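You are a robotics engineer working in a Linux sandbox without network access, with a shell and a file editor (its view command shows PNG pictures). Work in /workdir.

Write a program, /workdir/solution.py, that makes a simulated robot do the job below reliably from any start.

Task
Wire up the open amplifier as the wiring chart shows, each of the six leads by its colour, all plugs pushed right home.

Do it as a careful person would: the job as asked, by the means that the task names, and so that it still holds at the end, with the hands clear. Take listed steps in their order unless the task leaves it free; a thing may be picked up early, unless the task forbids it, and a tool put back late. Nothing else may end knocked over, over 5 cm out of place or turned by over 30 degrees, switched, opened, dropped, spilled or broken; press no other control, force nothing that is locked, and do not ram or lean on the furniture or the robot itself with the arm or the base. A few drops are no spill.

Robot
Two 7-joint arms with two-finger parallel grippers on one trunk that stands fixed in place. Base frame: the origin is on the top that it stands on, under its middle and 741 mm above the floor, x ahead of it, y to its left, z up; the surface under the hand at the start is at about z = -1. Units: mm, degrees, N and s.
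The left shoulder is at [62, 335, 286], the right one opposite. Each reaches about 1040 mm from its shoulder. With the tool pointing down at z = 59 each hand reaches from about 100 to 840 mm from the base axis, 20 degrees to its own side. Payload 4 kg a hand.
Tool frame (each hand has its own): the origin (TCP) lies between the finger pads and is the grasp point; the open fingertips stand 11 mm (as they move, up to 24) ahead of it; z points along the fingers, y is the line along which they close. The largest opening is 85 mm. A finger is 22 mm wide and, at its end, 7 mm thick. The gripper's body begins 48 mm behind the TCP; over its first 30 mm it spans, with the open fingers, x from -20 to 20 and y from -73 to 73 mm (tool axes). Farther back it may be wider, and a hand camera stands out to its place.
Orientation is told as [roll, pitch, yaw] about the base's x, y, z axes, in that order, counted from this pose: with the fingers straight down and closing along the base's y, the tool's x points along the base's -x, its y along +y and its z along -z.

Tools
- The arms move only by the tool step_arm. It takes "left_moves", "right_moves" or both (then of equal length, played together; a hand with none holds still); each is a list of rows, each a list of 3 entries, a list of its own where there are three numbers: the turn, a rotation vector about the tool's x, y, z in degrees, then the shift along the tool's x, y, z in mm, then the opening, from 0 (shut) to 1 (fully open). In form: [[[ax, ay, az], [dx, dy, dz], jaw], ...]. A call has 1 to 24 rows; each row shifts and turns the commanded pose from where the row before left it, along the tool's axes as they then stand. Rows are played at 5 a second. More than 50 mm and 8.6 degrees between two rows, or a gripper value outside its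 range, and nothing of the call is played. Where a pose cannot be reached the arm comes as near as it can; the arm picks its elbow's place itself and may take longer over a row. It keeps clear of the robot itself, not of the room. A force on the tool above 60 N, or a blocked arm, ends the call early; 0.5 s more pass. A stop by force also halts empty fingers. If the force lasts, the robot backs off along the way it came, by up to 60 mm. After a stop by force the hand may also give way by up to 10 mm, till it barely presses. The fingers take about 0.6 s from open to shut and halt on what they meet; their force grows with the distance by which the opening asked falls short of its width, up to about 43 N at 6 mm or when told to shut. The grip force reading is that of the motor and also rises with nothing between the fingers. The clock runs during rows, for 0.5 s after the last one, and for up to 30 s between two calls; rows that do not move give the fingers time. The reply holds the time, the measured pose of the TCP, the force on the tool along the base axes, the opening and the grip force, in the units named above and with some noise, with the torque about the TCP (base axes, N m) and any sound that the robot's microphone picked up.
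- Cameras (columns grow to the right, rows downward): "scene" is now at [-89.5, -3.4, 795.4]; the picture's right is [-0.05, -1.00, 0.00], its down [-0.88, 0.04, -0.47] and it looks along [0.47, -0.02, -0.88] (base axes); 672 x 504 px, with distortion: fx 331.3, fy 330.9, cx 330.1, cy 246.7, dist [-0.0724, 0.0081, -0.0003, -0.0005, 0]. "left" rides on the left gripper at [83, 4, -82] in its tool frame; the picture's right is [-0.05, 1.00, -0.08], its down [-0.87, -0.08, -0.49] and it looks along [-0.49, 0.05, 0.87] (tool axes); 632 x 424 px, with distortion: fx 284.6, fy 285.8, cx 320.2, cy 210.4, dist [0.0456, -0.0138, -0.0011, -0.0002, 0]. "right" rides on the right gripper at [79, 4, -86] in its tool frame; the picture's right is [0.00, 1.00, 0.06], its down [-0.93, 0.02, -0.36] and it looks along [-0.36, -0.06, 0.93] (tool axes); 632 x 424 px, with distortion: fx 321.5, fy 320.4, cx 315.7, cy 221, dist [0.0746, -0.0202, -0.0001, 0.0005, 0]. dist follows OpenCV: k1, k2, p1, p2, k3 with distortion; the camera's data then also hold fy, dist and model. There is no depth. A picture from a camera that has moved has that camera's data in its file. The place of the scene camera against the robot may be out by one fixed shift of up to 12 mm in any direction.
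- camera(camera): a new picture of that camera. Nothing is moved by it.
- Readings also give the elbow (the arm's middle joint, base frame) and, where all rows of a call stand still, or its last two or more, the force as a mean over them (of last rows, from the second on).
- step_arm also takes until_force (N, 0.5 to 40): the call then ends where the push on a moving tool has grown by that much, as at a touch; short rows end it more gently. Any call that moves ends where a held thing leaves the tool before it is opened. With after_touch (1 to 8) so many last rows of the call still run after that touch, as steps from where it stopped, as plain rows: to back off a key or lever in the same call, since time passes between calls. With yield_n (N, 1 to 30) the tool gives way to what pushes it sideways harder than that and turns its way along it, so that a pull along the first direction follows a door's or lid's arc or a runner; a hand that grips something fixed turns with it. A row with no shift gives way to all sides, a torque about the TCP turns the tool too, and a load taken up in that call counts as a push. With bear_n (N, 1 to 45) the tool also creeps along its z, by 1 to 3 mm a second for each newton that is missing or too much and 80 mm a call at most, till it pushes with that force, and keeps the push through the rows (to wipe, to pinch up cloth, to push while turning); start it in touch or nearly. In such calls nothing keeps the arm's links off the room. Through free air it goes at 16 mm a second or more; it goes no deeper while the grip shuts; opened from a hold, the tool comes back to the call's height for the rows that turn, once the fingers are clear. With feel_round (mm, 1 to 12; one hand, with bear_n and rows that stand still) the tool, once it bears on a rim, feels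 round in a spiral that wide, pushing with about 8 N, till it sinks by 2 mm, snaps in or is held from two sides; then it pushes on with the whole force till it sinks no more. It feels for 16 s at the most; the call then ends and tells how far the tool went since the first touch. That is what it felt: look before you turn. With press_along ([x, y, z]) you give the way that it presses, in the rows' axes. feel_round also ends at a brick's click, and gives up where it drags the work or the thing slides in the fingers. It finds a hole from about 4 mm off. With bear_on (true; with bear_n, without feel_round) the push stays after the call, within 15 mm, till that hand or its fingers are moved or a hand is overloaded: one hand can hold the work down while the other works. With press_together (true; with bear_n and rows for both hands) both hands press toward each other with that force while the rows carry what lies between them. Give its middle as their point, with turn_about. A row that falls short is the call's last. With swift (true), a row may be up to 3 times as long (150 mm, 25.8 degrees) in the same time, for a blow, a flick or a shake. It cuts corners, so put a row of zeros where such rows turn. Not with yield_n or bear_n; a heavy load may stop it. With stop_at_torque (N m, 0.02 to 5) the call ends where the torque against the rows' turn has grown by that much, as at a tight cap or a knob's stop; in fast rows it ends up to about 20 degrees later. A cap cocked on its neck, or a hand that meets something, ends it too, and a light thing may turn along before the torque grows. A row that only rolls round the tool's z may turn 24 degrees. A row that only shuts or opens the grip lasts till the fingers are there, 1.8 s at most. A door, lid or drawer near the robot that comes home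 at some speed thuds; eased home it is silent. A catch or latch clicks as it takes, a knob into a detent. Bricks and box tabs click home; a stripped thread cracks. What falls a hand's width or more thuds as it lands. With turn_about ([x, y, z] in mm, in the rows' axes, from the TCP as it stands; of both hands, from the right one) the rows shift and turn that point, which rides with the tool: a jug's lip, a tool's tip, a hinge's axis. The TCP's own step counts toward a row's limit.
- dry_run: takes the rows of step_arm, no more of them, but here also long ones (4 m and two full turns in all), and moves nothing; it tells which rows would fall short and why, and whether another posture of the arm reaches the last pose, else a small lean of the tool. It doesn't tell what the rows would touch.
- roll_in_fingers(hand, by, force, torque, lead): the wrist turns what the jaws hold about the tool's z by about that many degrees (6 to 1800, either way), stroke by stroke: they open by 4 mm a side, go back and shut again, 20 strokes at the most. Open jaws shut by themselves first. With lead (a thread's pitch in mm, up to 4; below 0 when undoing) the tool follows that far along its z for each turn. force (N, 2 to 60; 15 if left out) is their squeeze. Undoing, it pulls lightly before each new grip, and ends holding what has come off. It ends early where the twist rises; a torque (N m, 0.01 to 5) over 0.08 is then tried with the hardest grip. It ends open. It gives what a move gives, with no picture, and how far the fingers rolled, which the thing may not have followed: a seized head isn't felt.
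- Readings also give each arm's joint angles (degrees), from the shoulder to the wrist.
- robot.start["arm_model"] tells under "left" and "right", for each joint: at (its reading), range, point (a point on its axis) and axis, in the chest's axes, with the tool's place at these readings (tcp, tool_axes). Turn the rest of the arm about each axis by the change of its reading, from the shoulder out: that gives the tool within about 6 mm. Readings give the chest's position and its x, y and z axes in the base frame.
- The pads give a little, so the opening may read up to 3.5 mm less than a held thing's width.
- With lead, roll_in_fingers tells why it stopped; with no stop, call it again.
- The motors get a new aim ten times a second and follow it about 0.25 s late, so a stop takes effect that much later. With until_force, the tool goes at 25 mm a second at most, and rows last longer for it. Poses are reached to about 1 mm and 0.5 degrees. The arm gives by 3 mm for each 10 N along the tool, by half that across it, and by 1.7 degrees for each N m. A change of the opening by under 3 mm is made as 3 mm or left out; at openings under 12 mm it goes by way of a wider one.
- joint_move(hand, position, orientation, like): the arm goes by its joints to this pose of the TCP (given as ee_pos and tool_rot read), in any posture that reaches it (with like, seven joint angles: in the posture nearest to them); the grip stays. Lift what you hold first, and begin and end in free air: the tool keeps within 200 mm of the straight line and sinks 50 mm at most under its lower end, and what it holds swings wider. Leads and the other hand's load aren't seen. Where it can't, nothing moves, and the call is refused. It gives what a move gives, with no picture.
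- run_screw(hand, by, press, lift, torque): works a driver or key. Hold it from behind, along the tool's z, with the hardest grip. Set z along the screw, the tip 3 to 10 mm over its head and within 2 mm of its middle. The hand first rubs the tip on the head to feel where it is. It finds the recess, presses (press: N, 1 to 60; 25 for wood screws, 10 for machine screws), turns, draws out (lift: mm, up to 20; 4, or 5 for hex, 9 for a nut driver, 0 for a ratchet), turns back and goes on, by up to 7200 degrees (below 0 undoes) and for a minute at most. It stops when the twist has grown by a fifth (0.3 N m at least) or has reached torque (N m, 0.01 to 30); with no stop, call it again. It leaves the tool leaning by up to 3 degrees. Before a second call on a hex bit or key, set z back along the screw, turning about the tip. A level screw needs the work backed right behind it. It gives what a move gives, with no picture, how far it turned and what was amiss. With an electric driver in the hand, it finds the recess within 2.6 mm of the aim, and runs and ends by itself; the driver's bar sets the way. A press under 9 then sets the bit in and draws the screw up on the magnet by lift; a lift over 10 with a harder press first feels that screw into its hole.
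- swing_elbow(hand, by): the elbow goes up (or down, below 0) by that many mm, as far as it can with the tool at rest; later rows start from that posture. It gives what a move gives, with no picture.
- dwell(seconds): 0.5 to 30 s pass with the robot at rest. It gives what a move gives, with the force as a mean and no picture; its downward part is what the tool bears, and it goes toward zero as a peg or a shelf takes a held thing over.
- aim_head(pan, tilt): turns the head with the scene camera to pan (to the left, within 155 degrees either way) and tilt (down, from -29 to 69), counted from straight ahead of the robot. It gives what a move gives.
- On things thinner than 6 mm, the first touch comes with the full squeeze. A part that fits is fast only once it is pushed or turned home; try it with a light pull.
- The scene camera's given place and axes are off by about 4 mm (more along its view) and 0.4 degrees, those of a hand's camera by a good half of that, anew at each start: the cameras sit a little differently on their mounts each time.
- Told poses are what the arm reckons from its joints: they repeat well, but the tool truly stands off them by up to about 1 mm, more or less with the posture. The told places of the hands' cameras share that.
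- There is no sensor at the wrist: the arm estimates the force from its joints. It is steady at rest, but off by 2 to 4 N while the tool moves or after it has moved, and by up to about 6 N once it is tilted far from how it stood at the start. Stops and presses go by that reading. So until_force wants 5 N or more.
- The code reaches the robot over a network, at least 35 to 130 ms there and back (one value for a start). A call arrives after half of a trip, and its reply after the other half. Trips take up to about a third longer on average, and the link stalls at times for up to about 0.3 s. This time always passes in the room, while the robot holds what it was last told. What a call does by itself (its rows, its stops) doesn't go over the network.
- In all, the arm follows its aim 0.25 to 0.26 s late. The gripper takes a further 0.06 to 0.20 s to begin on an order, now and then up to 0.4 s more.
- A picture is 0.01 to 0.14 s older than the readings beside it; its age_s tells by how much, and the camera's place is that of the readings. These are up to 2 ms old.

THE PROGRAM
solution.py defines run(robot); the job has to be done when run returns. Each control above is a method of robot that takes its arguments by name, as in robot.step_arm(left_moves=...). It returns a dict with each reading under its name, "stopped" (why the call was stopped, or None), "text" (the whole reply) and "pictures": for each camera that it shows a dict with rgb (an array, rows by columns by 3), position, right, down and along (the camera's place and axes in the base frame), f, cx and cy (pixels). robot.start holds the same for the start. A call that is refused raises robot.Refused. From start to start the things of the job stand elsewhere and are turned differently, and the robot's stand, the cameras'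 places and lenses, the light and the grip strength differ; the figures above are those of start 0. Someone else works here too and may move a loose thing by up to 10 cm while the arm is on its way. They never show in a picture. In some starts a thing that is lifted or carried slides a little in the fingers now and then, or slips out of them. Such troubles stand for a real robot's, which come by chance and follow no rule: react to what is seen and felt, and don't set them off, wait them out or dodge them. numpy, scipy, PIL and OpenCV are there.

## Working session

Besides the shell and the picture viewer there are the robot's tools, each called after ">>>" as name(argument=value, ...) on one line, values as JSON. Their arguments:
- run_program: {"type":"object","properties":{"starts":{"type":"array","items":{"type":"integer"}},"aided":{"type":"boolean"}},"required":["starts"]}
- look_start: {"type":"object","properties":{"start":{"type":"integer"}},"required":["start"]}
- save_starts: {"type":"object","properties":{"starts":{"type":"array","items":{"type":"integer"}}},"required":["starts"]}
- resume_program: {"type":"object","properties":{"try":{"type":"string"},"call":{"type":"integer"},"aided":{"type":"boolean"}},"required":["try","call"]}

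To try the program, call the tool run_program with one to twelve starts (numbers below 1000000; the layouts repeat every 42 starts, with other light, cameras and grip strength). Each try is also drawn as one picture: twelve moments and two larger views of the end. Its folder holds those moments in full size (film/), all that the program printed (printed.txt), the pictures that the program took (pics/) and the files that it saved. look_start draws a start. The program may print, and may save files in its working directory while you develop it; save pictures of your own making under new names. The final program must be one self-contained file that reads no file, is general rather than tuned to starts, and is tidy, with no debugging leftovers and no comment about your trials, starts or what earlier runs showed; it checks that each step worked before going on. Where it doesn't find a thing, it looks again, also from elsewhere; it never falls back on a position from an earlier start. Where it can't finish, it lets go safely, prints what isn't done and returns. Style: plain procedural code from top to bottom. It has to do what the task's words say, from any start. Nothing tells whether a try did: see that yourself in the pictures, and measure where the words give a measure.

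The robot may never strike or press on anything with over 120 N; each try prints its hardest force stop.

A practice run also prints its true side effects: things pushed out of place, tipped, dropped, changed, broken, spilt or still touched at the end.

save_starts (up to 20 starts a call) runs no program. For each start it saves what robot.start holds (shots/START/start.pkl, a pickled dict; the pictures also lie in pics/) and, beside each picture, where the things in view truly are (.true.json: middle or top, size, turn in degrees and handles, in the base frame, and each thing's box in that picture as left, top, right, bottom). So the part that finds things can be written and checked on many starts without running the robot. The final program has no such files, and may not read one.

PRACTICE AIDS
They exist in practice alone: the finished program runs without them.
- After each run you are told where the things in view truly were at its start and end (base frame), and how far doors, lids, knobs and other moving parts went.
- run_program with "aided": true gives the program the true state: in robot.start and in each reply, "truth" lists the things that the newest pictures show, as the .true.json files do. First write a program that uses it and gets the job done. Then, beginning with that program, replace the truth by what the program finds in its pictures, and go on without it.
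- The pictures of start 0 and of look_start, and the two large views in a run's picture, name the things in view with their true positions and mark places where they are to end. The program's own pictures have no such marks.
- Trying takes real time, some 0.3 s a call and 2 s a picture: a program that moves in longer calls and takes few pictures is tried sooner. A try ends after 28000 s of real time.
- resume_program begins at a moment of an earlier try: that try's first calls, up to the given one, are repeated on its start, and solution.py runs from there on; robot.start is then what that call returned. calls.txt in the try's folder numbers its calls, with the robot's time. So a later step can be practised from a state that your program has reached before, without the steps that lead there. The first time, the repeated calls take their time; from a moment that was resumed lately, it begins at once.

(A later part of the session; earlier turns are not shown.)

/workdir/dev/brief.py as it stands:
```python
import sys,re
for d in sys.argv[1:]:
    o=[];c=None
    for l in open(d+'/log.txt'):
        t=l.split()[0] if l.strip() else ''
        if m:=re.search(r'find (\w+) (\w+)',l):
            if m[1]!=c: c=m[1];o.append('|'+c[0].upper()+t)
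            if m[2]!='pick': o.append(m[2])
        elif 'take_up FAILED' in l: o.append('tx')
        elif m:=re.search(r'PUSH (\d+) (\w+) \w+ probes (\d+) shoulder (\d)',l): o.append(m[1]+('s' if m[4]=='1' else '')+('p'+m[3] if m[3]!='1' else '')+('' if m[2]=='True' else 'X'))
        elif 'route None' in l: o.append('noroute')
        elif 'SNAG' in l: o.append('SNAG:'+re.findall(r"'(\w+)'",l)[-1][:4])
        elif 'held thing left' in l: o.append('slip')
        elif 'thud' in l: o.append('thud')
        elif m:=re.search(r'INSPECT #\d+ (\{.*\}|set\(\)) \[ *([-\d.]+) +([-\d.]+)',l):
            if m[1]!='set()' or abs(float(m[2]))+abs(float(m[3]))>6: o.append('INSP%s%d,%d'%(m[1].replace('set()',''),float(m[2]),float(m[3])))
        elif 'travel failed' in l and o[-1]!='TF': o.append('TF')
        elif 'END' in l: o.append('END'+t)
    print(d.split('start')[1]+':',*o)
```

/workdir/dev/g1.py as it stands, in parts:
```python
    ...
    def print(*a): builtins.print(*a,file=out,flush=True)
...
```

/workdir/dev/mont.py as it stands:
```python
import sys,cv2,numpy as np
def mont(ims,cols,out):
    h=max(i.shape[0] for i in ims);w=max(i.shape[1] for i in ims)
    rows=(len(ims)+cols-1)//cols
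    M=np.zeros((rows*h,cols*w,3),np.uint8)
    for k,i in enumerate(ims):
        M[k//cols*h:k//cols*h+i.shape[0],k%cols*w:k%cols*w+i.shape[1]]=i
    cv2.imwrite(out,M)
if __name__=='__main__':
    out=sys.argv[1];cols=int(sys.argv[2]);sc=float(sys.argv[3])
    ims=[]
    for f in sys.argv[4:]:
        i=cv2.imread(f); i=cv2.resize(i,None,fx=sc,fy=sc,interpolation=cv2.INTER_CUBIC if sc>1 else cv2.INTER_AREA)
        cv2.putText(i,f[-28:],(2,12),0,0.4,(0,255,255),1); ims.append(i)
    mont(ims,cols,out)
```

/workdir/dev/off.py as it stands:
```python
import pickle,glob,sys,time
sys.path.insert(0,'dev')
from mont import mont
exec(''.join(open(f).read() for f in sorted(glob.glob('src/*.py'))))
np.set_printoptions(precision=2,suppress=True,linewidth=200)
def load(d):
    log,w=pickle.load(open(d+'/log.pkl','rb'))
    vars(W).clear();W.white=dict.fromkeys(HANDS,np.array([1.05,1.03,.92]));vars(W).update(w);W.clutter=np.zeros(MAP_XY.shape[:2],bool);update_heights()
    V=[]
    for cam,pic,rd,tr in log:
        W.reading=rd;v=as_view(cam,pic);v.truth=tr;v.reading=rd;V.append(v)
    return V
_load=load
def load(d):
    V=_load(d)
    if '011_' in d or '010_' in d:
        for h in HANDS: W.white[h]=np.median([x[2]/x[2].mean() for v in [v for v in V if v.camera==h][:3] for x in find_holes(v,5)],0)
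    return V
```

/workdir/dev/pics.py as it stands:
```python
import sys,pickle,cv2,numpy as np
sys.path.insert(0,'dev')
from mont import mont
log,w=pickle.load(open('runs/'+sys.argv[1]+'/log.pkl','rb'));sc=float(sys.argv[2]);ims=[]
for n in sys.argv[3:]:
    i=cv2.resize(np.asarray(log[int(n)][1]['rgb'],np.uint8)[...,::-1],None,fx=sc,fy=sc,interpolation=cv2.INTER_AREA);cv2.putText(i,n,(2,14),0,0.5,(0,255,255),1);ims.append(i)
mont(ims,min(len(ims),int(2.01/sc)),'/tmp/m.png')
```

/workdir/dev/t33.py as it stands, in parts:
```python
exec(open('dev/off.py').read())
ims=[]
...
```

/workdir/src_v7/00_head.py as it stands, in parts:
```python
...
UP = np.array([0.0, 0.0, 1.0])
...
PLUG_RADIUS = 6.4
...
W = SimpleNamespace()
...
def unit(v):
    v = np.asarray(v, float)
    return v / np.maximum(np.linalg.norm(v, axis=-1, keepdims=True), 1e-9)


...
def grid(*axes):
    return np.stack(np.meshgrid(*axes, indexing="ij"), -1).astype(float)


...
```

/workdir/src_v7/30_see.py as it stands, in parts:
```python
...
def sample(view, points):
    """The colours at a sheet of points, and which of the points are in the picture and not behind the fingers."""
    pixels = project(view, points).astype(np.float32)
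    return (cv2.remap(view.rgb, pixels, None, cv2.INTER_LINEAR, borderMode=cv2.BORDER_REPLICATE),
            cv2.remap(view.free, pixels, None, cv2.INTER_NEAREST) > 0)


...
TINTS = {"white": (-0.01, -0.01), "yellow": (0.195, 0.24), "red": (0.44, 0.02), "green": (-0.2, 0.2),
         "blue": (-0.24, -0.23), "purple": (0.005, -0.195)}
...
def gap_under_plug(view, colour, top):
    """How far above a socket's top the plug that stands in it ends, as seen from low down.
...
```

```bash
cd /workdir; python dev/brief.py runs/032_*; grep -B9 "PUSH 2 True" runs/032_start39/log.txt | grep -v sight | sed 's/,None//g; s/None//g; s/  */ /g' | cut -c1-330; grep -h GONE runs/032_*/log.txt | grep -c False;  grep GONE runs/032_*/log.txt | grep True; N=$(grep -B1 "PUSH 2 True" runs/032_start39/log.txt | grep -o "#[0-9]*" | tr -d '#'); python dev/pics.py 032_start39 1 $((N-1)) $N
```

```text
32: |Y122 move 7p3 8 |W405 move 0 1 |R674 move drag drag drag move tx drag drag move tx drag drag drag move tx drag drag |G1326 2p3 3s |B1551 10 5 |P1779 11 6 |R1967 move tx move tx drag drag move tx None move tx drag drag drag drag drag drag move tx drag drag move tx drag drag END2738
33: |Y115 8 pull 8 pull 8 7 |W560 0 noroute move 1p2 |R890 move 4 9 |G1157 move 2 move 3 |B1526 5 move 10 |P1811 6 11 END2064
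36: |Y114 8 7 |W324 0 pull 0 noroute 1 |R678 4 move 9 |G928 2 3s |B1154 5 10 |P1384 move drag drag move move 6 slip 11 END1850
37: |Y136 move 7s 8 |R414 move 4 9 |G678 3 2p3X 2 |B1020 5 10 |P1236 11 6 |W1458 move 0 1 END1707
38: |G145 move 3 slip 2 |R453 4 9 |B691 move 10s 5 |P1023 11p2 6 |Y1245 move move 7 move 8s |W1661 move 0 noroute 1 END2026
39: |Y130 move noroute 7 8 |R442 move 4s 9 |G774 2s 3 |W977 0 move move 1 |B1270 5 10 |P1512 6 11p3 END1715
40: |Y133 move thud 7p2 8 TF |R394 move 4 9s |G691 3 2 |W869 move 1 0 |B1160 move 5 move 10 |P1508 11 6 END1721
41: |Y124 7 move 8 |R357 4 9s |G559 3 2 |W750 slip 1 0 |B974 5 10 |P1224 11 6 END1456
75: |Y116 8 pull 8 pull 8 pull 8 pull 8 pull 8 pull 8 pull 8 pull 8 pull 8p2 7 |W1329 0 move 1 |R1586 move 4 9 |G1884 move drag drag drag drag drag drag drag move drag drag move tx 2s tx |B2690 5s 10s |P2953 6 11 |G3204 3s END3312
 829 1468 touch 16 [-0.5 4. 11.9] 6.3 
 832 1477 probe [-0.2 0. 8.6] 3.2 
 840 1499 bear 21.0 False [-0.1 0.3 0.3] 23.6 | -0.0,7.7,3 0.0,5.5,1 -0.1,5.0,5 0.0,4.3,7 0.1,3.8,10 0.1,2.4,11 0.0,1.9,14 0.1,1.6,15 0.0,1.0,20 -0.1,0.3,22
 850 1520 touch 14 [-11.4 0.4 19.8] 5.2 
 855 1536 heard snap
 856 1536 bear 32.0 True [-9.8 0.4 17. ] 29.0 | -0.2,0.5,3 -11.4,19.7,5 -11.2,19.4,9 -10.8,19.1,12 -10.2,18.1,16 -10.1,18.0,20 -10.2,17.9,24 -9.8,17.0,25!
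 858 1543 finish False True | -9.8,17.0,31 -10.0,17.1,8 -9.9,17.1,0
 858 1544 GAP #59 0.6 
 858 1544 PUSH 2 True right probes 1 shoulder 1 lean 55.0 tip 0.84 err call 411
29
```

View /tmp/m.png

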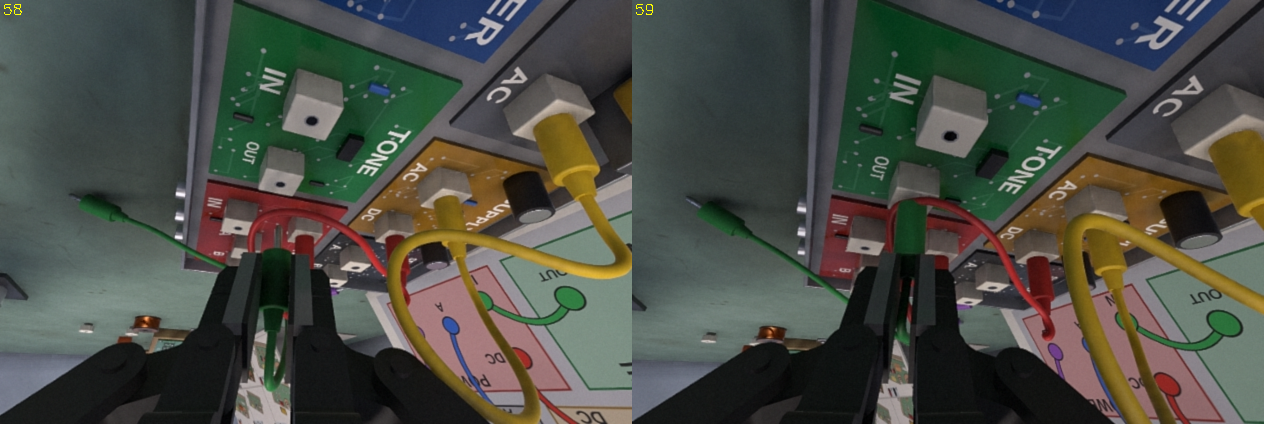

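```bash
cd /workdir; cat > dev/t34.py <<'E'
exec(open('dev/off.py').read())
import re
out=[]
for d in sorted(glob.glob('runs/02[1-9]_*')+glob.glob('runs/03[0-9]_*')):
    if not glob.glob(d+'/log.pkl'): continue
    txt=open(d+'/log.txt').read()
    if 'GAP' not in txt: continue
    V=load(d)
    for i,top,c in getattr(W,'gaps',[]):
        m=re.search(r'GAP #%d .*?PUSH (\d+) (\w+) \w+ probes (\d+) shoulder (\d)'%i,txt,re.S)
        v=V[i];v.rgb=v.rgb.astype(np.uint8);v.truth=None
        out.append(dict(d=d[5:8]+d[14:],i=i,top=top,c=c,s=int(m[1]),ok=m[2],pr=int(m[3]),sh=int(m[4]),v=v,W={k:getattr(W,k) for k in('scale','white','camera_fix','amp_yaw','amp_middle','bench')}))
pickle.dump(out,open('/tmp/gaps.pkl','wb'));print(len(out))
E
python dev/t34.py; cat > dev/t35.py <<'E'
exec(open('dev/off.py').read())
G=pickle.load(open('/tmp/gaps.pkl','rb'))
def use(g): vars(W).update(g['W']);v=SimpleNamespace(**vars(g['v']));v.rgb=v.rgb.astype(np.float32);return v
def draw(g,txt):
    v=use(g);top=g['top'];tw=unit((v.place-top)*[1,1,0]);gr=grid(np.arange(14,-10,-0.22),np.arange(-14,14,0.22))
    im=np.clip(1.3*sample(v,top+PLUG_RADIUS*W.scale*tw+gr@[UP,np.cross(UP,tw)])[0],0,255).astype(np.uint8)[...,::-1].copy()
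    im[64,:8]=(0,255,255);cv2.putText(im,'%s:%d %s'%(g['d'][1:],g['i'],txt),(1,10),0,0.38,(0,255,255),1);return im
E
cat > /tmp/a.py <<'E'
exec(open('dev/t35.py').read())
for g in G: g['gap']=gap_under_plug(use(g),g['c'],g['top'])
for c in TINTS: print(c,len([g for g in G if g['c']==c]),np.percentile([g['gap'] for g in G if g['c']==c],[5,50,75,90,95,99]))
J=[g for g in G if g['s']<4 and g['sh'] and g['d']>'028']
print(len(J));mont([draw(g,'%.1f'%g['gap']) for g in J],10,'/tmp/m.png')
E
python /tmp/a.py
```

```text
601
white 108 [0.   0.   0.   0.   0.   1.36]
yellow 106 [-0.   -0.   -0.    0.2   0.35  0.79]
red 118 [-0.   -0.   -0.    0.6   4.23  5.37]
green 89 [-0.   -0.    0.    0.2   0.32  1.08]
blue 89 [-0.  -0.  -0.   0.2  0.2  0.5]
purple 91 [-0.   -0.    0.2   0.8   1.3   4.12]
29
```

View /tmp/m.png

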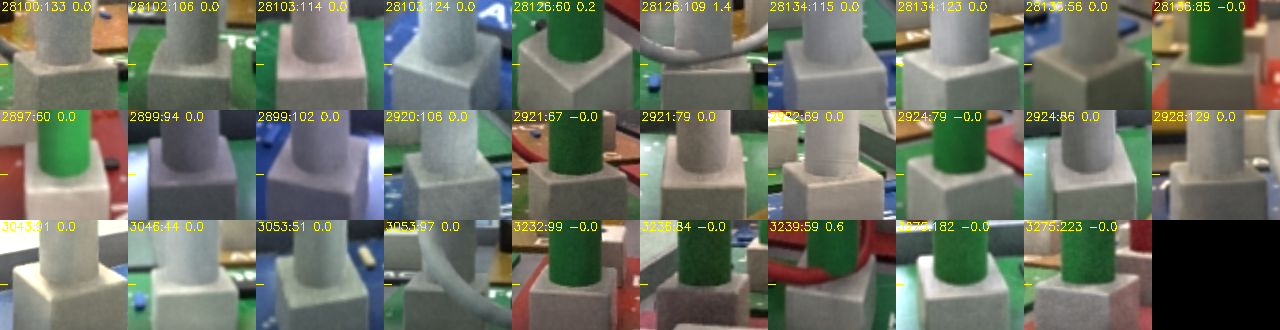

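```bash
cd /workdir; wc -l src/*.py; cat src/00_head.py src/10_arm.py src/20_move.py
```

```text
  122 src/00_head.py
  245 src/10_arm.py
  221 src/20_move.py
  441 src/30_see.py
  338 src/40_plan.py
  556 src/50_job.py
 1923 total
"""Wire up the open amplifier as its wiring chart shows.

The hand cameras survey the amplifier, read the chart and find the leads, which are then wired in the order in which the
finished ones stand least in the way.  A plug that lies on the bench is taken with the hand leaning toward its cord, so
that a quarter turn stands it upright over its socket; where that grip is out of reach, the plug or its whole lead is
first laid down in a better place.  The pin feels for the hole, and the plug is pushed until it snaps and then pressed
right home by its back end.  It counts as home while the pictures show it in its socket with no gap under it.
Lengths are in mm, joint angles and leans in degrees, other angles in radians.
"""
from types import SimpleNamespace

import cv2
import numpy as np
from scipy import ndimage
from scipy.optimize import least_squares, linear_sum_assignment
from scipy.spatial.transform import Rotation

HANDS = ("right", "left")
UP = np.array([0.0, 0.0, 1.0])
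TOOL_DOWN = np.diag([-1.0, 1.0, -1.0])
FULL_GAP = 85.0
FINGERTIP = 23.5
PAD_HALF_WIDTH = 11.0
GRIP_DEPTH = 5.6

# The amplifier at its nominal size, from its middle: (toward its back, toward its left); heights are above the bench.
SOCKET_NAMES = ("PLAYER OUT", "TONE IN", "TONE OUT", "POWER IN", "POWER DC", "POWER A", "POWER B",
                "MAINS AC", "SUPPLY AC", "SUPPLY DC", "SPEAKERS A", "SPEAKERS B")
SOCKETS = np.array([(-60, 120), (-60, 56), (-60, 10), (-72, -46), (-28, -46), (-60, -88), (-60, -130),
                    (28, 85), (28, 25), (28, -25), (28, -83), (28, -127)], float)
JACK_SOCKETS = (0, 1, 2, 3)
SOCKET_HEIGHT = 44.0
CASE_HALF = np.array([105.0, 160.0])
BOARDS = (((-95, -5, 90, 150), (50, 70, 135)), ((-95, -5, -15, 80), (35, 110, 60)),
          ((-95, -5, -150, -25), (140, 35, 35)), ((5, 95, 60, 150), (80, 80, 85)),
          ((5, 95, -50, 50), (130, 95, 35)), ((5, 95, -150, -60), (40, 42, 50)))
CASE_PARTS = (((-105, 105, -160, 160), 36), ((-117, -105, -140, -50), 27), ((37, 93, 84, 142), 65),
              ((63, 79, 31, 47), 51), ((63, 79, -47, -31), 51))
# The chart draws the amplifier to scale; this is its sheet in the same measure.
CHART_SHEET = (-110, 135, -175, 175)

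# A plug at its nominal size.  Its place is the middle of the face that the pin stands on, its axis points along the pin.
PLUG_RADIUS = 6.4
PLUG_BODY = 25.0
PLUG_SLEEVE = 7.5
CORD_RADIUS = 1.5
CORD_LENGTH = 212.0
HANG_LENGTH = 240.0
# The loop of a lead that is plugged in may stand or flop this far from the line between its plugs.
LOOP_RADIUS = 84.0

# All that the program knows of the robot and the bench.
W = SimpleNamespace()


# ---------------------------------------------------------------- geometry

def unit(v):
    v = np.asarray(v, float)
    return v / np.maximum(np.linalg.norm(v, axis=-1, keepdims=True), 1e-9)


def norm(v):
    return np.linalg.norm(v, axis=-1)


def turn(axis, angle):
    """Rotation matrices about one axis by an array of angles."""
    k = np.cross(np.eye(3), axis)
    angle = np.asarray(angle, float)[..., None, None]
    return np.eye(3) + np.sin(angle) * k + (1 - np.cos(angle)) * (k @ k)


def rotvec(R):
    return Rotation.from_matrix(R).as_rotvec()


def heading(angle):
    return np.stack([np.cos(angle), np.sin(angle), np.zeros(np.shape(angle))], -1)


def at_height(xy, z):
    xy = np.asarray(xy, float)[..., :2]
    return np.concatenate([xy, np.broadcast_to(z, xy.shape[:-1])[..., None]], -1)


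def grid(*axes):
    return np.stack(np.meshgrid(*axes, indexing="ij"), -1).astype(float)


def in_box(xy, box, margin=0.0):
    return ((xy[..., 0] > box[0] - margin) & (xy[..., 0] < box[1] + margin)
            & (xy[..., 1] > box[2] - margin) & (xy[..., 1] < box[3] + margin))


def segment_distance(points, a, b):
    a, b = np.asarray(a, float), np.asarray(b, float)
    t = np.clip((points - a) @ (b - a) / max((b - a) @ (b - a), 1e-9), 0, 1)
    return norm(points - a - t[..., None] * (b - a))


def disc(radius):
    size = 2 * int(round(radius)) + 1
    return cv2.getStructuringElement(cv2.MORPH_ELLIPSE, (size, size))


def from_amp(xy, height):
    """Base-frame points of nominal places on the amplifier."""
    return W.scale * at_height(xy, height) @ turn(UP, W.amp_yaw).T + at_height(W.amp_middle, W.bench)


def to_amp(points):
    return (np.asarray(points)[..., :2] - W.amp_middle) @ turn(UP, W.amp_yaw)[:2, :2] / W.scale


def socket_top(socket):
    return from_amp(SOCKETS[socket], SOCKET_HEIGHT)


def off_case(points):
    """How far points lie outside the amplifier's outline."""
    return W.scale * norm(np.maximum(np.abs(to_amp(points)) - CASE_HALF, 0))


# ---------------------------------------------------------------- the arms' kinematics

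def arm_model(start, hand):
    told = start["arm_model"][hand]
    arm = SimpleNamespace(at=np.array(told["at"]), axes=unit(told["axis"]), tool=np.array(told["tool_axes"]).T,
                          points=np.vstack([told["point"], told["tcp"]]) + start["chest position"])
    arm.low, arm.high = np.array(told["range"]).T + [[7, 7, 7, 16, 7, 6, 7], [-7, -7, -7, -4, -7, -6, -7]]
    arm.signs = np.array([np.sign(arm.axes[i] @ (arm.points[i + 1] - arm.points[i])) for i in (0, 2, 4, 6)])
    upright, _, arm.upright_tool = forward(arm, np.zeros(7))
    arm.shoulder = np.array([upright[0, 0], upright[0, 1], upright[1, 2]])
    arm.lengths = np.diff(upright[1::2, 2])
    return arm


def forward(arm, q):
    """Points on the seven joints and the TCP, the joints' axes and the tool's axes, for an array of postures."""
    q = np.asarray(q, float)
    R = np.broadcast_to(np.eye(3), q.shape[:-1] + (3, 3))
    points, axes = [np.broadcast_to(arm.points[0], q.shape[:-1] + (3,))], []
    for i in range(7):
        axes.append(R @ arm.axes[i])
        R = R @ turn(arm.axes[i], np.radians(q[..., i] - arm.at[i]))
        points.append(points[-1] + R @ (arm.points[i + 1] - arm.points[i]))
    return np.stack(points, -2), np.stack(axes, -2), R @ arm.tool


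def inverse(arm, p, R, swing):
    """Postures for an array of poses, with the elbow swung by that angle from its highest place."""
    upper, fore, hand = arm.lengths
    wrist = p - hand * R[..., 2] - arm.shoulder
    reach = np.clip(norm(wrist), 120, upper + fore - 0.1)[..., None]
    out = unit(wrist)
    high = unit(UP - out * out[..., 2:])
    side = high * np.cos(swing) + np.cross(out, high) * np.sin(swing)
    along = (upper ** 2 + reach ** 2 - fore ** 2) / (2 * reach)
    elbow = along * out + np.sqrt(upper ** 2 - along ** 2) * side
    frame, q = np.eye(3), []
    for link in (elbow / upper, (reach * out - elbow) / fore, R[..., 2]):
        local = np.einsum("...ji,...j->...i", frame, link)
        q += [np.arctan2(local[..., 1], local[..., 0]), np.arccos(np.clip(local[..., 2], -1, 1))]
        frame = frame @ turn(UP, q[-2]) @ turn([0.0, 1.0, 0.0], q[-1])
    rest = np.swapaxes(frame, -1, -2) @ R @ arm.upright_tool.T
    q = np.degrees(np.stack(q + [np.arctan2(rest[..., 1, 0], rest[..., 0, 0])], -1))
    q[..., ::2] *= arm.signs
    return q


def other(hand):
    return HANDS[1 - HANDS.index(hand)]


def joints(hand):
    return np.array(W.reading[hand + "_joint angles"])


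def measured_pose(hand):
    R = Rotation.from_euler("xyz", W.reading[hand + "_tool_rot"], degrees=True).as_matrix() @ TOOL_DOWN
    return np.array(W.reading[hand + "_ee_pos"]), R


def rest_posture(hand):
    """Folded up beside the work."""
    return np.array([-12, -8, 0, 76, 0, 106, 120] if hand == "right" else [-35, -8, 0, 76, 0, 106, -120], float)


# ---------------------------------------------------------------- clearances

CELL = 2.0
MAP_CORNER = np.array([-300.0, -800.0])
MAP_XY = grid(np.arange(560), np.arange(950)) * CELL + MAP_CORNER
MAST = (((0, 0, 0), (0, 0, 50), 50), ((-80, 0, 100), (45, 0, 100), 36), ((0, 0, 100), (-140, 0, 800), 30),
        ((-130, 0, 800), (-110, 0, 820), 80))
ROBOT_PARTS = (((-135, 79, -27, 27), 115), ((-150, 15, -27, 27), 800), ((-10, 118, 262, 398), 25),
               ((-10, 118, -398, -262), 25))


def cells(points):
    index = np.rint((np.asarray(points)[..., :2] - MAP_CORNER) / CELL).astype(int)
    return np.clip(index[..., 0], 0, MAP_XY.shape[0] - 1), np.clip(index[..., 1], 0, MAP_XY.shape[1] - 1)


def update_heights():
    """Maps of how high things stand above the bench: as they are, and widened for the hand and for the arm."""
    height = np.where(W.clutter, 40, 0).astype(np.float32)
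    for foot, top in (((0, 0), 115), (W.arm["left"].shoulder[:2], 340), (W.arm["right"].shoulder[:2], 340)):
        height[norm(MAP_XY - foot) < 55] = top
    for box, top in ROBOT_PARTS:
        height = np.maximum(height, top * in_box(MAP_XY, box), dtype=np.float32)
    local = to_amp(MAP_XY)
    near = in_box(local, CASE_PARTS[0][0], 60)
    local, tops, loops = local[near], height[near], np.zeros(near.sum())
    for box, top in CASE_PARTS:
        tops[in_box(local, box)] = top * W.scale
    for socket, place in enumerate(SOCKETS):
        tops[np.abs(local - place).max(-1) < 9.5] = SOCKET_HEIGHT * W.scale
        if socket in W.seated:
            tops[norm(local - place) < 7] = (SOCKET_HEIGHT + PLUG_BODY) * W.scale
            tops[norm(local - place) < 4] = (SOCKET_HEIGHT + PLUG_BODY + PLUG_SLEEVE + 2) * W.scale
    for colour in set(W.seated.values()):
        ends = [SOCKETS[socket] for socket in W.seated if W.seated[socket] == colour]
        away = segment_distance(local, ends[0], ends[-1]) / LOOP_RADIUS
        dome = SOCKET_HEIGHT + PLUG_BODY + PLUG_SLEEVE + LOOP_RADIUS * np.sqrt(np.maximum(1 - away ** 2, 0))
        loops = np.maximum(loops, W.scale * dome * (away < 0.2 + 0.3 * len(ends)))
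    height[near] = tops
    behind, beside = np.moveaxis((MAP_XY - W.chart.foot) @ turn(UP, W.chart.yaw)[:2, :2], -1, 0)
    half_width = CHART_SHEET[3] * W.chart.scale + 4
    stands = (behind > -4) & ((np.abs(beside) < half_width) | (beside < -half_width - 200))
    height[stands] = np.minimum(10 + (behind[stands] + 4) / np.tan(W.chart.lean), 275)
    height[behind > 190] = 2000
    W.heights = [cv2.dilate(height, disc(reach / CELL)) for reach in (2, 8, 46)]
    W.loops = np.zeros_like(height)
    W.loops[near] = loops


def box_points(x, y, z, spacing):
    """Points on the faces of a box that is given by its three ranges."""
    axes = [np.linspace(a, b, max(2, int(np.ceil(abs(b - a) / spacing)) + 1)) for a, b in (x, y, z)]
    inner = np.zeros([len(a) for a in axes], bool)
    inner[1:-1, 1:-1, 1:-1] = True
    return grid(*axes)[~inner]


def hand_points(hand, gap):
    """Points on the two fingertips and on the rest of the hand, in the tool's frame."""
    half = gap / 2
    tip = np.vstack([box_points((-11, 11), (half, half + 7), (18, FINGERTIP), 6),
                     box_points((-11, 11), (half, half + 12), (-11, 14), 8)])
    links = np.vstack([box_points((-16, 16), (half + 3, half + 24), (-34, -16), 16),
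                       box_points((-19, 19), (7, 54 + half / 2), (-78, -50), 16)])
    x, y, z = W.camera_mount[hand]
    ring = grid(np.radians(np.arange(0, 360, 24)), (-98, -116, -134, -152, -175, -200)).reshape(-1, 2)
    body = [links, links * [1, -1, 1], 39 * heading(ring[:, 0]) + ring[:, 1:] * UP,
            box_points((-56, -40), (-16, 16), (-120, -77), 16), box_points((56, 72), (-46, 46), (-165, -128), 16),
            box_points((x - 10, x + 14), (y - 20, y + 20), (z - 22, z + 5), 14)]
    return np.vstack([tip, tip * [1, -1, 1]]), np.vstack(body)


def hand_clearance(hand, p, R, gap):
    """For an array of poses: the free height under the fingertips (the bare bench aside), under the rest of the hand,
    and over the loops of the leads that are plugged in."""
    tips, body = (p[:, None] + points @ np.swapaxes(R, 1, 2) - W.bench * UP for points in hand_points(hand, gap))
    under = W.heights[0][cells(tips)]
    whole = np.concatenate([tips[:, ::8], body], 1)
    return ((tips[..., 2] - np.where(under > 0, under, -100)).min(1), (body[..., 2] - W.heights[1][cells(body)]).min(1),
            (whole[..., 2] - W.loops[cells(whole)]).min(1))


def depth_in_loops(hand, p, R):
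    """For an array of poses: how deep the hand is, on the mean, among the loops that it could catch on."""
    body = p[:, None] + hand_points(hand, 2 * PLUG_RADIUS)[1] @ np.swapaxes(R, 1, 2) - W.bench * UP
    return np.maximum(W.loops[cells(body)] - body[..., 2], 0).mean(1)


def arm_balls(points):
    """Middles and radii of balls along the arm, from the upper arm to the fingers."""
    links = ((1, 3, 0.5, 50), (1, 3, 0.75, 50), (1, 3, 1.0, 55), (3, 5, 0.25, 48), (3, 5, 0.5, 45), (3, 5, 0.75, 45),
             (5, 7, 0.0, 52), (5, 7, 0.2, 44), (5, 7, 0.38, 42), (5, 7, 0.55, 58), (5, 7, 0.78, 56), (5, 7, 1.0, 24))
    balls = np.stack([points[..., a, :] * (1 - t) + points[..., b, :] * t for a, b, t, _ in links], -2)
    return balls, np.array([link[3] for link in links])


def robot_gaps(hand, points, other_posture):
    """How far each ball of the arm is from the mast, from the other arm and from the arm's own base."""
    balls, radii = arm_balls(points)
    far = forward(W.arm[other(hand)], other_posture)[0]
    rods = MAST + ((far[0] * [1, 1, 0], far[1], 70), (far[1], far[3], 70), (far[3], far[5], 50), (far[5], far[7], 75))
    gaps = np.min([segment_distance(balls, a, b) - radius for a, b, radius in rods], 0)
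    shoulder = W.arm[hand].shoulder
    gaps[..., 5:] = np.minimum(gaps[..., 5:], segment_distance(balls[..., 5:, :], shoulder * [1, 1, 0], shoulder) - 55)
    return gaps - radii


def arm_clearance(hand, q, other_posture):
    """The least distance of the arm from the robot and from the room, for an array of postures."""
    points = forward(W.arm[hand], q)[0]
    balls, radii = arm_balls(points)
    above = (balls[..., 2] - W.bench - W.heights[2][cells(balls)] - 0.6 * radii)[..., :9]
    beside = balls[..., 1] - min(W.arm["right"].shoulder[1] - 110, W.amp_middle[1] - 650)
    return np.min([gaps.min(-1) for gaps in (robot_gaps(hand, points, other_posture), above, beside)], 0)


def postures(hand, p, R):
    """The best posture for each pose and its cost, which is infinite where there is no clear one."""
    arm = W.arm[hand]
    best, least = np.zeros((len(p), 7)), np.full(len(p), np.inf)
    for swing in (0.0, 0.35, -0.35, 0.7, -0.7):
        todo = np.flatnonzero(least > 2 * abs(swing) + 0.3)
        q = inverse(arm, p[todo], R[todo], swing)
        room = np.minimum(q - arm.low, arm.high - q).min(-1)
        todo, q, room = todo[room > 0], q[room > 0], room[room > 0]
        clear = arm_clearance(hand, q, rest_posture(other(hand)))
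        cost = (2 * abs(swing) + 2 * np.maximum(1 - room / 12, 0) + 2 * np.maximum(1 - clear / 40, 0)
                + 2 * np.maximum(1 - q[:, 5] / 20, 0) + np.where(clear > 8, 0, np.inf))
        better = cost < least[todo]
        best[todo[better]], least[todo[better]] = q[better], cost[better]
    return best, least


def stand_off(p, R):
    """Where the hand comes from, and goes back to, when it works at a pose."""
    return p - 40 * R[..., 2] + 30 * UP


def rate_poses(hand, p, R, gap):
    """Postures and costs of poses at the work: the arm reaches them from their stand-offs, and the hand is clear."""
    q, cost = postures(hand, p, R)
    for ok in np.array_split(np.flatnonzero(np.isfinite(cost)), 1 + len(p) // 2000):
        tips, body, _ = hand_clearance(hand, p[ok], R[ok], gap)
        cost[ok] += np.where((tips > 0) & (body > 3), 2 * np.maximum(1 - body / 18, 0), np.inf)
        ok = ok[np.isfinite(cost[ok])]
        back = stand_off(p[ok], R[ok])
        back_q, back_cost = postures(hand, back, R[ok])
        clear = (np.abs(back_q - q[ok]).max(-1) < 100) & (np.minimum(*hand_clearance(hand, back, R[ok], gap)[:2]) > 0)
        cost[ok] += np.where(clear, 0.3 * back_cost + 1.3 * np.sqrt(depth_in_loops(hand, p[ok], R[ok])), np.inf)
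    return q, cost


def grip_pose(point, axis, side, lean, flip=1.0):
    """Tool poses that pinch a rod at a point with the corners of the pads.

    The hand stands on the given side of the rod and leans back from square by the given angle, away from where the
    axis points.  With flip = 1 its camera is on the side that the axis points to.
    """
    lean = np.radians(np.asarray(lean, float))[..., None]
    z = np.sin(lean) * axis - np.cos(lean) * side
    across = np.cos(lean) * axis + np.sin(lean) * side
    x = np.asarray(flip)[..., None] * across
    slant = np.maximum(np.abs(lean), 1e-3)
    chord_middle = (np.minimum(GRIP_DEPTH / np.tan(slant), 2 * PAD_HALF_WIDTH) - GRIP_DEPTH * np.tan(slant)) / 2
    way = np.where(lean < 0, -1, 1)
    corner = point - way * chord_middle * axis - GRIP_DEPTH * side
    return corner + way * PAD_HALF_WIDTH * across - FINGERTIP * z, np.stack([x, np.cross(z, x), z], -1)


def tip_height(p, R):
    return p[..., 2] + FINGERTIP * R[..., 2, 2] - PAD_HALF_WIDTH * np.abs(R[..., 2, 0]) - W.bench


def pick_pose(point, axis, lean, flip=1.0):
    """Tool poses that pinch a lead from above, as deeply as the bench allows."""
    side = unit(UP - axis * axis[..., 2:])
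    p, R = grip_pose(point, axis, side, lean, flip)
    return p + np.maximum(0.8 - tip_height(p, R), 0)[..., None] * side / side[..., 2:], R


# ---------------------------------------------------------------- moving

# A greater force than this on a hand in the air means that a cord has caught.
SNAG_FORCE = 9.0


def order(control, **arguments):
    """One call to the robot.  Keeps its readings and sounds, and tells whether it ran through."""
    W.reading = control(**arguments)
    W.sounds += " " + str(W.reading.get("heard", ""))
    return not W.reading["stopped"]


def heard(sound):
    """Whether this sound has come since it was last asked for."""
    came, W.sounds = sound in W.sounds, W.sounds.replace(sound, "")
    return came


def rows_along(hand, poses, stride, most_turn=8.3):
    rows = []
    p, R = measured_pose(hand)
    for next_p, next_R in poses:
        spin = rotvec(R.T @ next_R)
        count = max(1, int(np.ceil(max(norm(next_p - p) / stride, np.degrees(norm(spin)) / most_turn))))
        for i in range(count):
            axes = R @ Rotation.from_rotvec(spin * i / count).as_matrix()
            rows.append([np.degrees(spin / count).tolist(), ((next_p - p) @ axes / count).tolist(),
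                         W.gap[hand] / FULL_GAP])
        p, R = next_p, next_R
    return rows


def in_reach(hand, poses):
    try:
        return "fall short" not in W.robot.dry_run(**{hand + "_moves": rows_along(hand, poses, 1000, 180)})["text"]
    except W.robot.Refused:
        return False


def force_on(hand):
    return np.array(W.reading[hand + "_contact_force"])


def miss(hand, pose):
    """How far the hand is from a pose, a degree counting as two millimetres."""
    p, R = measured_pose(hand)
    return norm(pose[0] - p) + 2 * np.degrees(norm(rotvec(R.T @ pose[1])))


def follow(hand, poses, stride=40.0, **stops):
    rows = rows_along(hand, poses, stride)
    return (all(order(W.robot.step_arm, **{hand + "_moves": rows[i:i + 24]}, **stops) for i in range(0, len(rows), 24))
            and ("out of reach" not in W.reading["text"] or miss(hand, poses[-1]) < 8))


def feel_along(hand, poses):
    """Follows a close run of poses, unless a force stops it twice in one place.  Gives the number of poses passed."""
    passed, stops = 0, []
    while not follow(hand, poses[passed:], until_force=SNAG_FORCE + 2 * len(stops)):
        passed = min(1 + int(np.argmin([miss(hand, pose) for pose in poses])), len(poses) - 1)
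        if not W.reading["stopped"] or len(stops) > 2 or any(miss(hand, stop) < 20 for stop in stops):
            return passed
        stops.append(measured_pose(hand))
    return len(poses)


def shift(hand, by, stride=20.0, **stops):
    p, R = measured_pose(hand)
    return follow(hand, [(p + by, R)], stride, **stops)


def come_down(hand, p, R, rises):
    """Comes down over a pose in short steps, each of which takes out the error that the last one left."""
    return all(follow(hand, [(p + rise * UP, R)], 15.0) for rise in rises)


def set_gap(hand, gap):
    W.gap[hand] = gap
    order(W.robot.step_arm, **{hand + "_moves": [[[0, 0, 0], [0, 0, 0], gap / FULL_GAP]]})
    return W.reading[hand + "_finger_gap"]


def free_room(hand, q):
    """For an array of postures: the clearance of the arm, the free height under the hand and that over the loops."""
    points, _, R = forward(W.arm[hand], q)
    tips, body, loops = hand_clearance(hand, points[:, -1], R, max(W.gap[hand], 13))
    return np.stack([arm_clearance(hand, q, joints(other(hand))),
                     np.min([tips, body, tip_height(points[:, -1], R)], 0), loops], 1)


def joint_path(hand, goal):
    """A clear run of postures from the present one to the goal, found by growing a random tree from each; or None."""
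    arm, ends = W.arm[hand], np.array([joints(hand), goal])
    room_at_ends = free_room(hand, ends) - 3

    def clear_part(a, b):
        path = np.linspace(a, b, 2 + int(np.abs(b - a).max() / 4))
        away = np.maximum(np.abs(path[:, None] - ends).max(-1, keepdims=True) - 15, 0)
        clear = (free_room(hand, path) > np.minimum((6, 30, 5), (room_at_ends + 0.5 * away).min(1))).all(1)
        return path[np.argmin(np.r_[clear[1:], False])]

    def grow(tree, target):
        branch = min(tree, key=lambda branch: norm((branch[-1] - target) * (3, 3, 2, 2, 1, 1, 0.5)))
        tree.append(branch + [clear_part(branch[-1], target)])
        return tree[-1][-1]

    trees = [[ends[0]]], [[ends[1]]]
    for attempt in range(500):
        target = ends[0] + W.random.random() * (goal - ends[0]) + W.random.normal(size=7) * min(2 * attempt, 45)
        tip = grow(trees[attempt % 2], np.clip(target, arm.low, arm.high) if attempt else goal)
        if np.allclose(grow(trees[1 - attempt % 2], tip), tip):
            ahead, path = trees[0][-1][1:] + trees[1][-1][-2::-1], [ends[0]]
            while ahead:
                far = max(i for i, q in enumerate(ahead) if not i or np.allclose(clear_part(path[-1], q), q))
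                path, ahead = path + [ahead[far]], ahead[far + 1:]
            return path
    return None


def swing_to(hand, start, q, goal=None):
    """Moves by the joints, in legs that are so short that the tool stays near a straight line."""
    points, _, R = forward(W.arm[hand], np.linspace(start, q, 12))
    track = points[:, -1]
    if segment_distance(track, track[0], track[-1]).max() > 130 or track[:, 2].min() < track[[0, -1], 2].min() - 30:
        return swing_to(hand, start, (start + q) / 2) and swing_to(hand, (start + q) / 2, q, goal)
    poses = list(zip(track, R))[1:-1] + [goal or (track[-1], R[-1])]
    angles = Rotation.from_matrix(poses[-1][1] @ TOOL_DOWN).as_euler("xyz", degrees=True)
    try:
        return order(W.robot.joint_move, hand=hand, position=poses[-1][0].tolist(), orientation=angles.tolist(),
                     like=q.tolist())
    except W.robot.Refused:
        return in_reach(hand, poses) and follow(hand, poses)


def travel(hand, q, goal=None):
    """Brings an empty hand to a posture, or to a pose in about that posture."""
    path = joint_path(hand, q)
    return path is not None and all(swing_to(hand, a, b, goal if b is path[-1] else None)
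                                    for a, b in zip(path, path[1:]))


def go_to(hand, p, R):
    """Brings an empty hand to a pose, with the other arm out of the way."""
    q, cost = postures(hand, p[None], R[None])
    return bool(np.isfinite(cost[0])) and rest(other(hand)) and travel(hand, q[0], (p, R))


def rest(hand):
    return np.abs(joints(hand) - rest_posture(hand)).max() < 12 or travel(hand, rest_posture(hand))


def carry_path(hand, held, stations, goal_q, bulge):
    """Postures and poses that take a held point through stations, each a place and a share of the turn to goal_q.

    The place is kept to, the turn only as far as the joints allow.
    """
    arm, start = W.arm[hand], joints(hand)
    q, path, poses = start, [], []
    for (a, done), (b, due) in zip(stations, stations[1:]):
        count = int(np.ceil(max(norm(b - a) / 30, (due - done) * np.abs(goal_q - start).max() / 6, 1)))
        for t in np.linspace(0, 1, count + 1)[1:]:
            place, share = a + t * (b - a), done + t * (due - done)
            wanted = forward(arm, start + share * (goal_q - start) + np.sin(np.pi * share) * bulge)[2]
            for _ in range(3):
                points, axes, R = forward(arm, q)
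                tip = points[-1] + R @ held
                slopes = np.hstack([np.cross(axes, tip - points[:-1]), 60 * axes]).T
                miss = np.r_[place - tip, 60 * rotvec(wanted @ R.T)]
                for _ in range(2):
                    next_q = q + np.degrees(slopes.T @ np.linalg.solve(slopes @ slopes.T + 40 * np.eye(6), miss))
                    slopes = slopes * ((next_q > arm.low - 2) & (next_q < arm.high + 2))
                q = np.clip(next_q, arm.low - 2, arm.high + 2)
            path.append(q)
            poses.append((place - R @ held, R))
    return np.array(path), poses


def plan_carry(hand, held, stations, goal_q, goal_R):
    """Poses that bring a held point through stations and the tool to goal_R, or None where the arm can't do it."""
    for attempt in range(6):
        path, poses = carry_path(hand, held, stations, goal_q, W.random.normal(size=7) * min(10 * attempt, 22))
        room = free_room(hand, path)[:, :2]
        if norm(rotvec(poses[-1][1].T @ goal_R)) < 0.1 and (room > np.minimum(room[[0, -1]].min(0) - 3, 5)).all():
            poses[-1] = (stations[-1][0] - goal_R @ held, goal_R)
            if in_reach(hand, poses[::-(1 + len(poses) // 23)][::-1]):
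                return poses
    return None


def ways_out(hand, p, R):
    """Places clear of the work to which the hand can go straight from a pose, those right behind it first."""
    ends = []
    for way in unit(grid((0.1, 0.7, 2.0), (0, 0.6, -0.6)).reshape(-1, 2) @ [UP, R[:, 1]] - R[:, 2]):
        line = p + np.arange(20, 241, 20)[:, None] * way
        turned = np.tile(R, (len(line), 1, 1))
        q, cost = postures(hand, line, turned)
        tips, body, loops = hand_clearance(hand, line, turned, W.gap[hand])
        open_way = np.isfinite(cost) & (np.abs(q - joints(hand)).max(1) < 100) & (np.minimum(tips, body) > 0)
        out = np.logical_and.accumulate(open_way) & (loops > 0) & (tip_height(line, turned) > 90)
        ends += [line[out.argmax()]] if out.any() else []
    return ends


def withdraw(hand):
    """Takes an open hand back from the work.  Where a cord catches on it, it goes in again, works the fingers to shed
    the cord and tries another way."""
    p, R = measured_pose(hand)
    clear_of_plug = p - 25 * R[:, 2] + 4 * UP
    feel_along(hand, [(clear_of_plug, R)])
    for end in ways_out(hand, clear_of_plug, R) + [stand_off(p, R) + rise * UP for rise in (120, 80, 40, 0)]:
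        if in_reach(hand, [(end, R)]):
            if feel_along(hand, [(end, R)]):
                return
            slack = 0.7 * clear_of_plug + 0.3 * measured_pose(hand)[0]
            follow(hand, [(slack, R)], 16.0)
            set_gap(hand, 8.0)
            set_gap(hand, max(gap for gap in (opening(), 45, 65, FULL_GAP)
                              if gap == opening() or np.min(hand_clearance(hand, slack[None], R[None], gap)[:2]) > 0))
```

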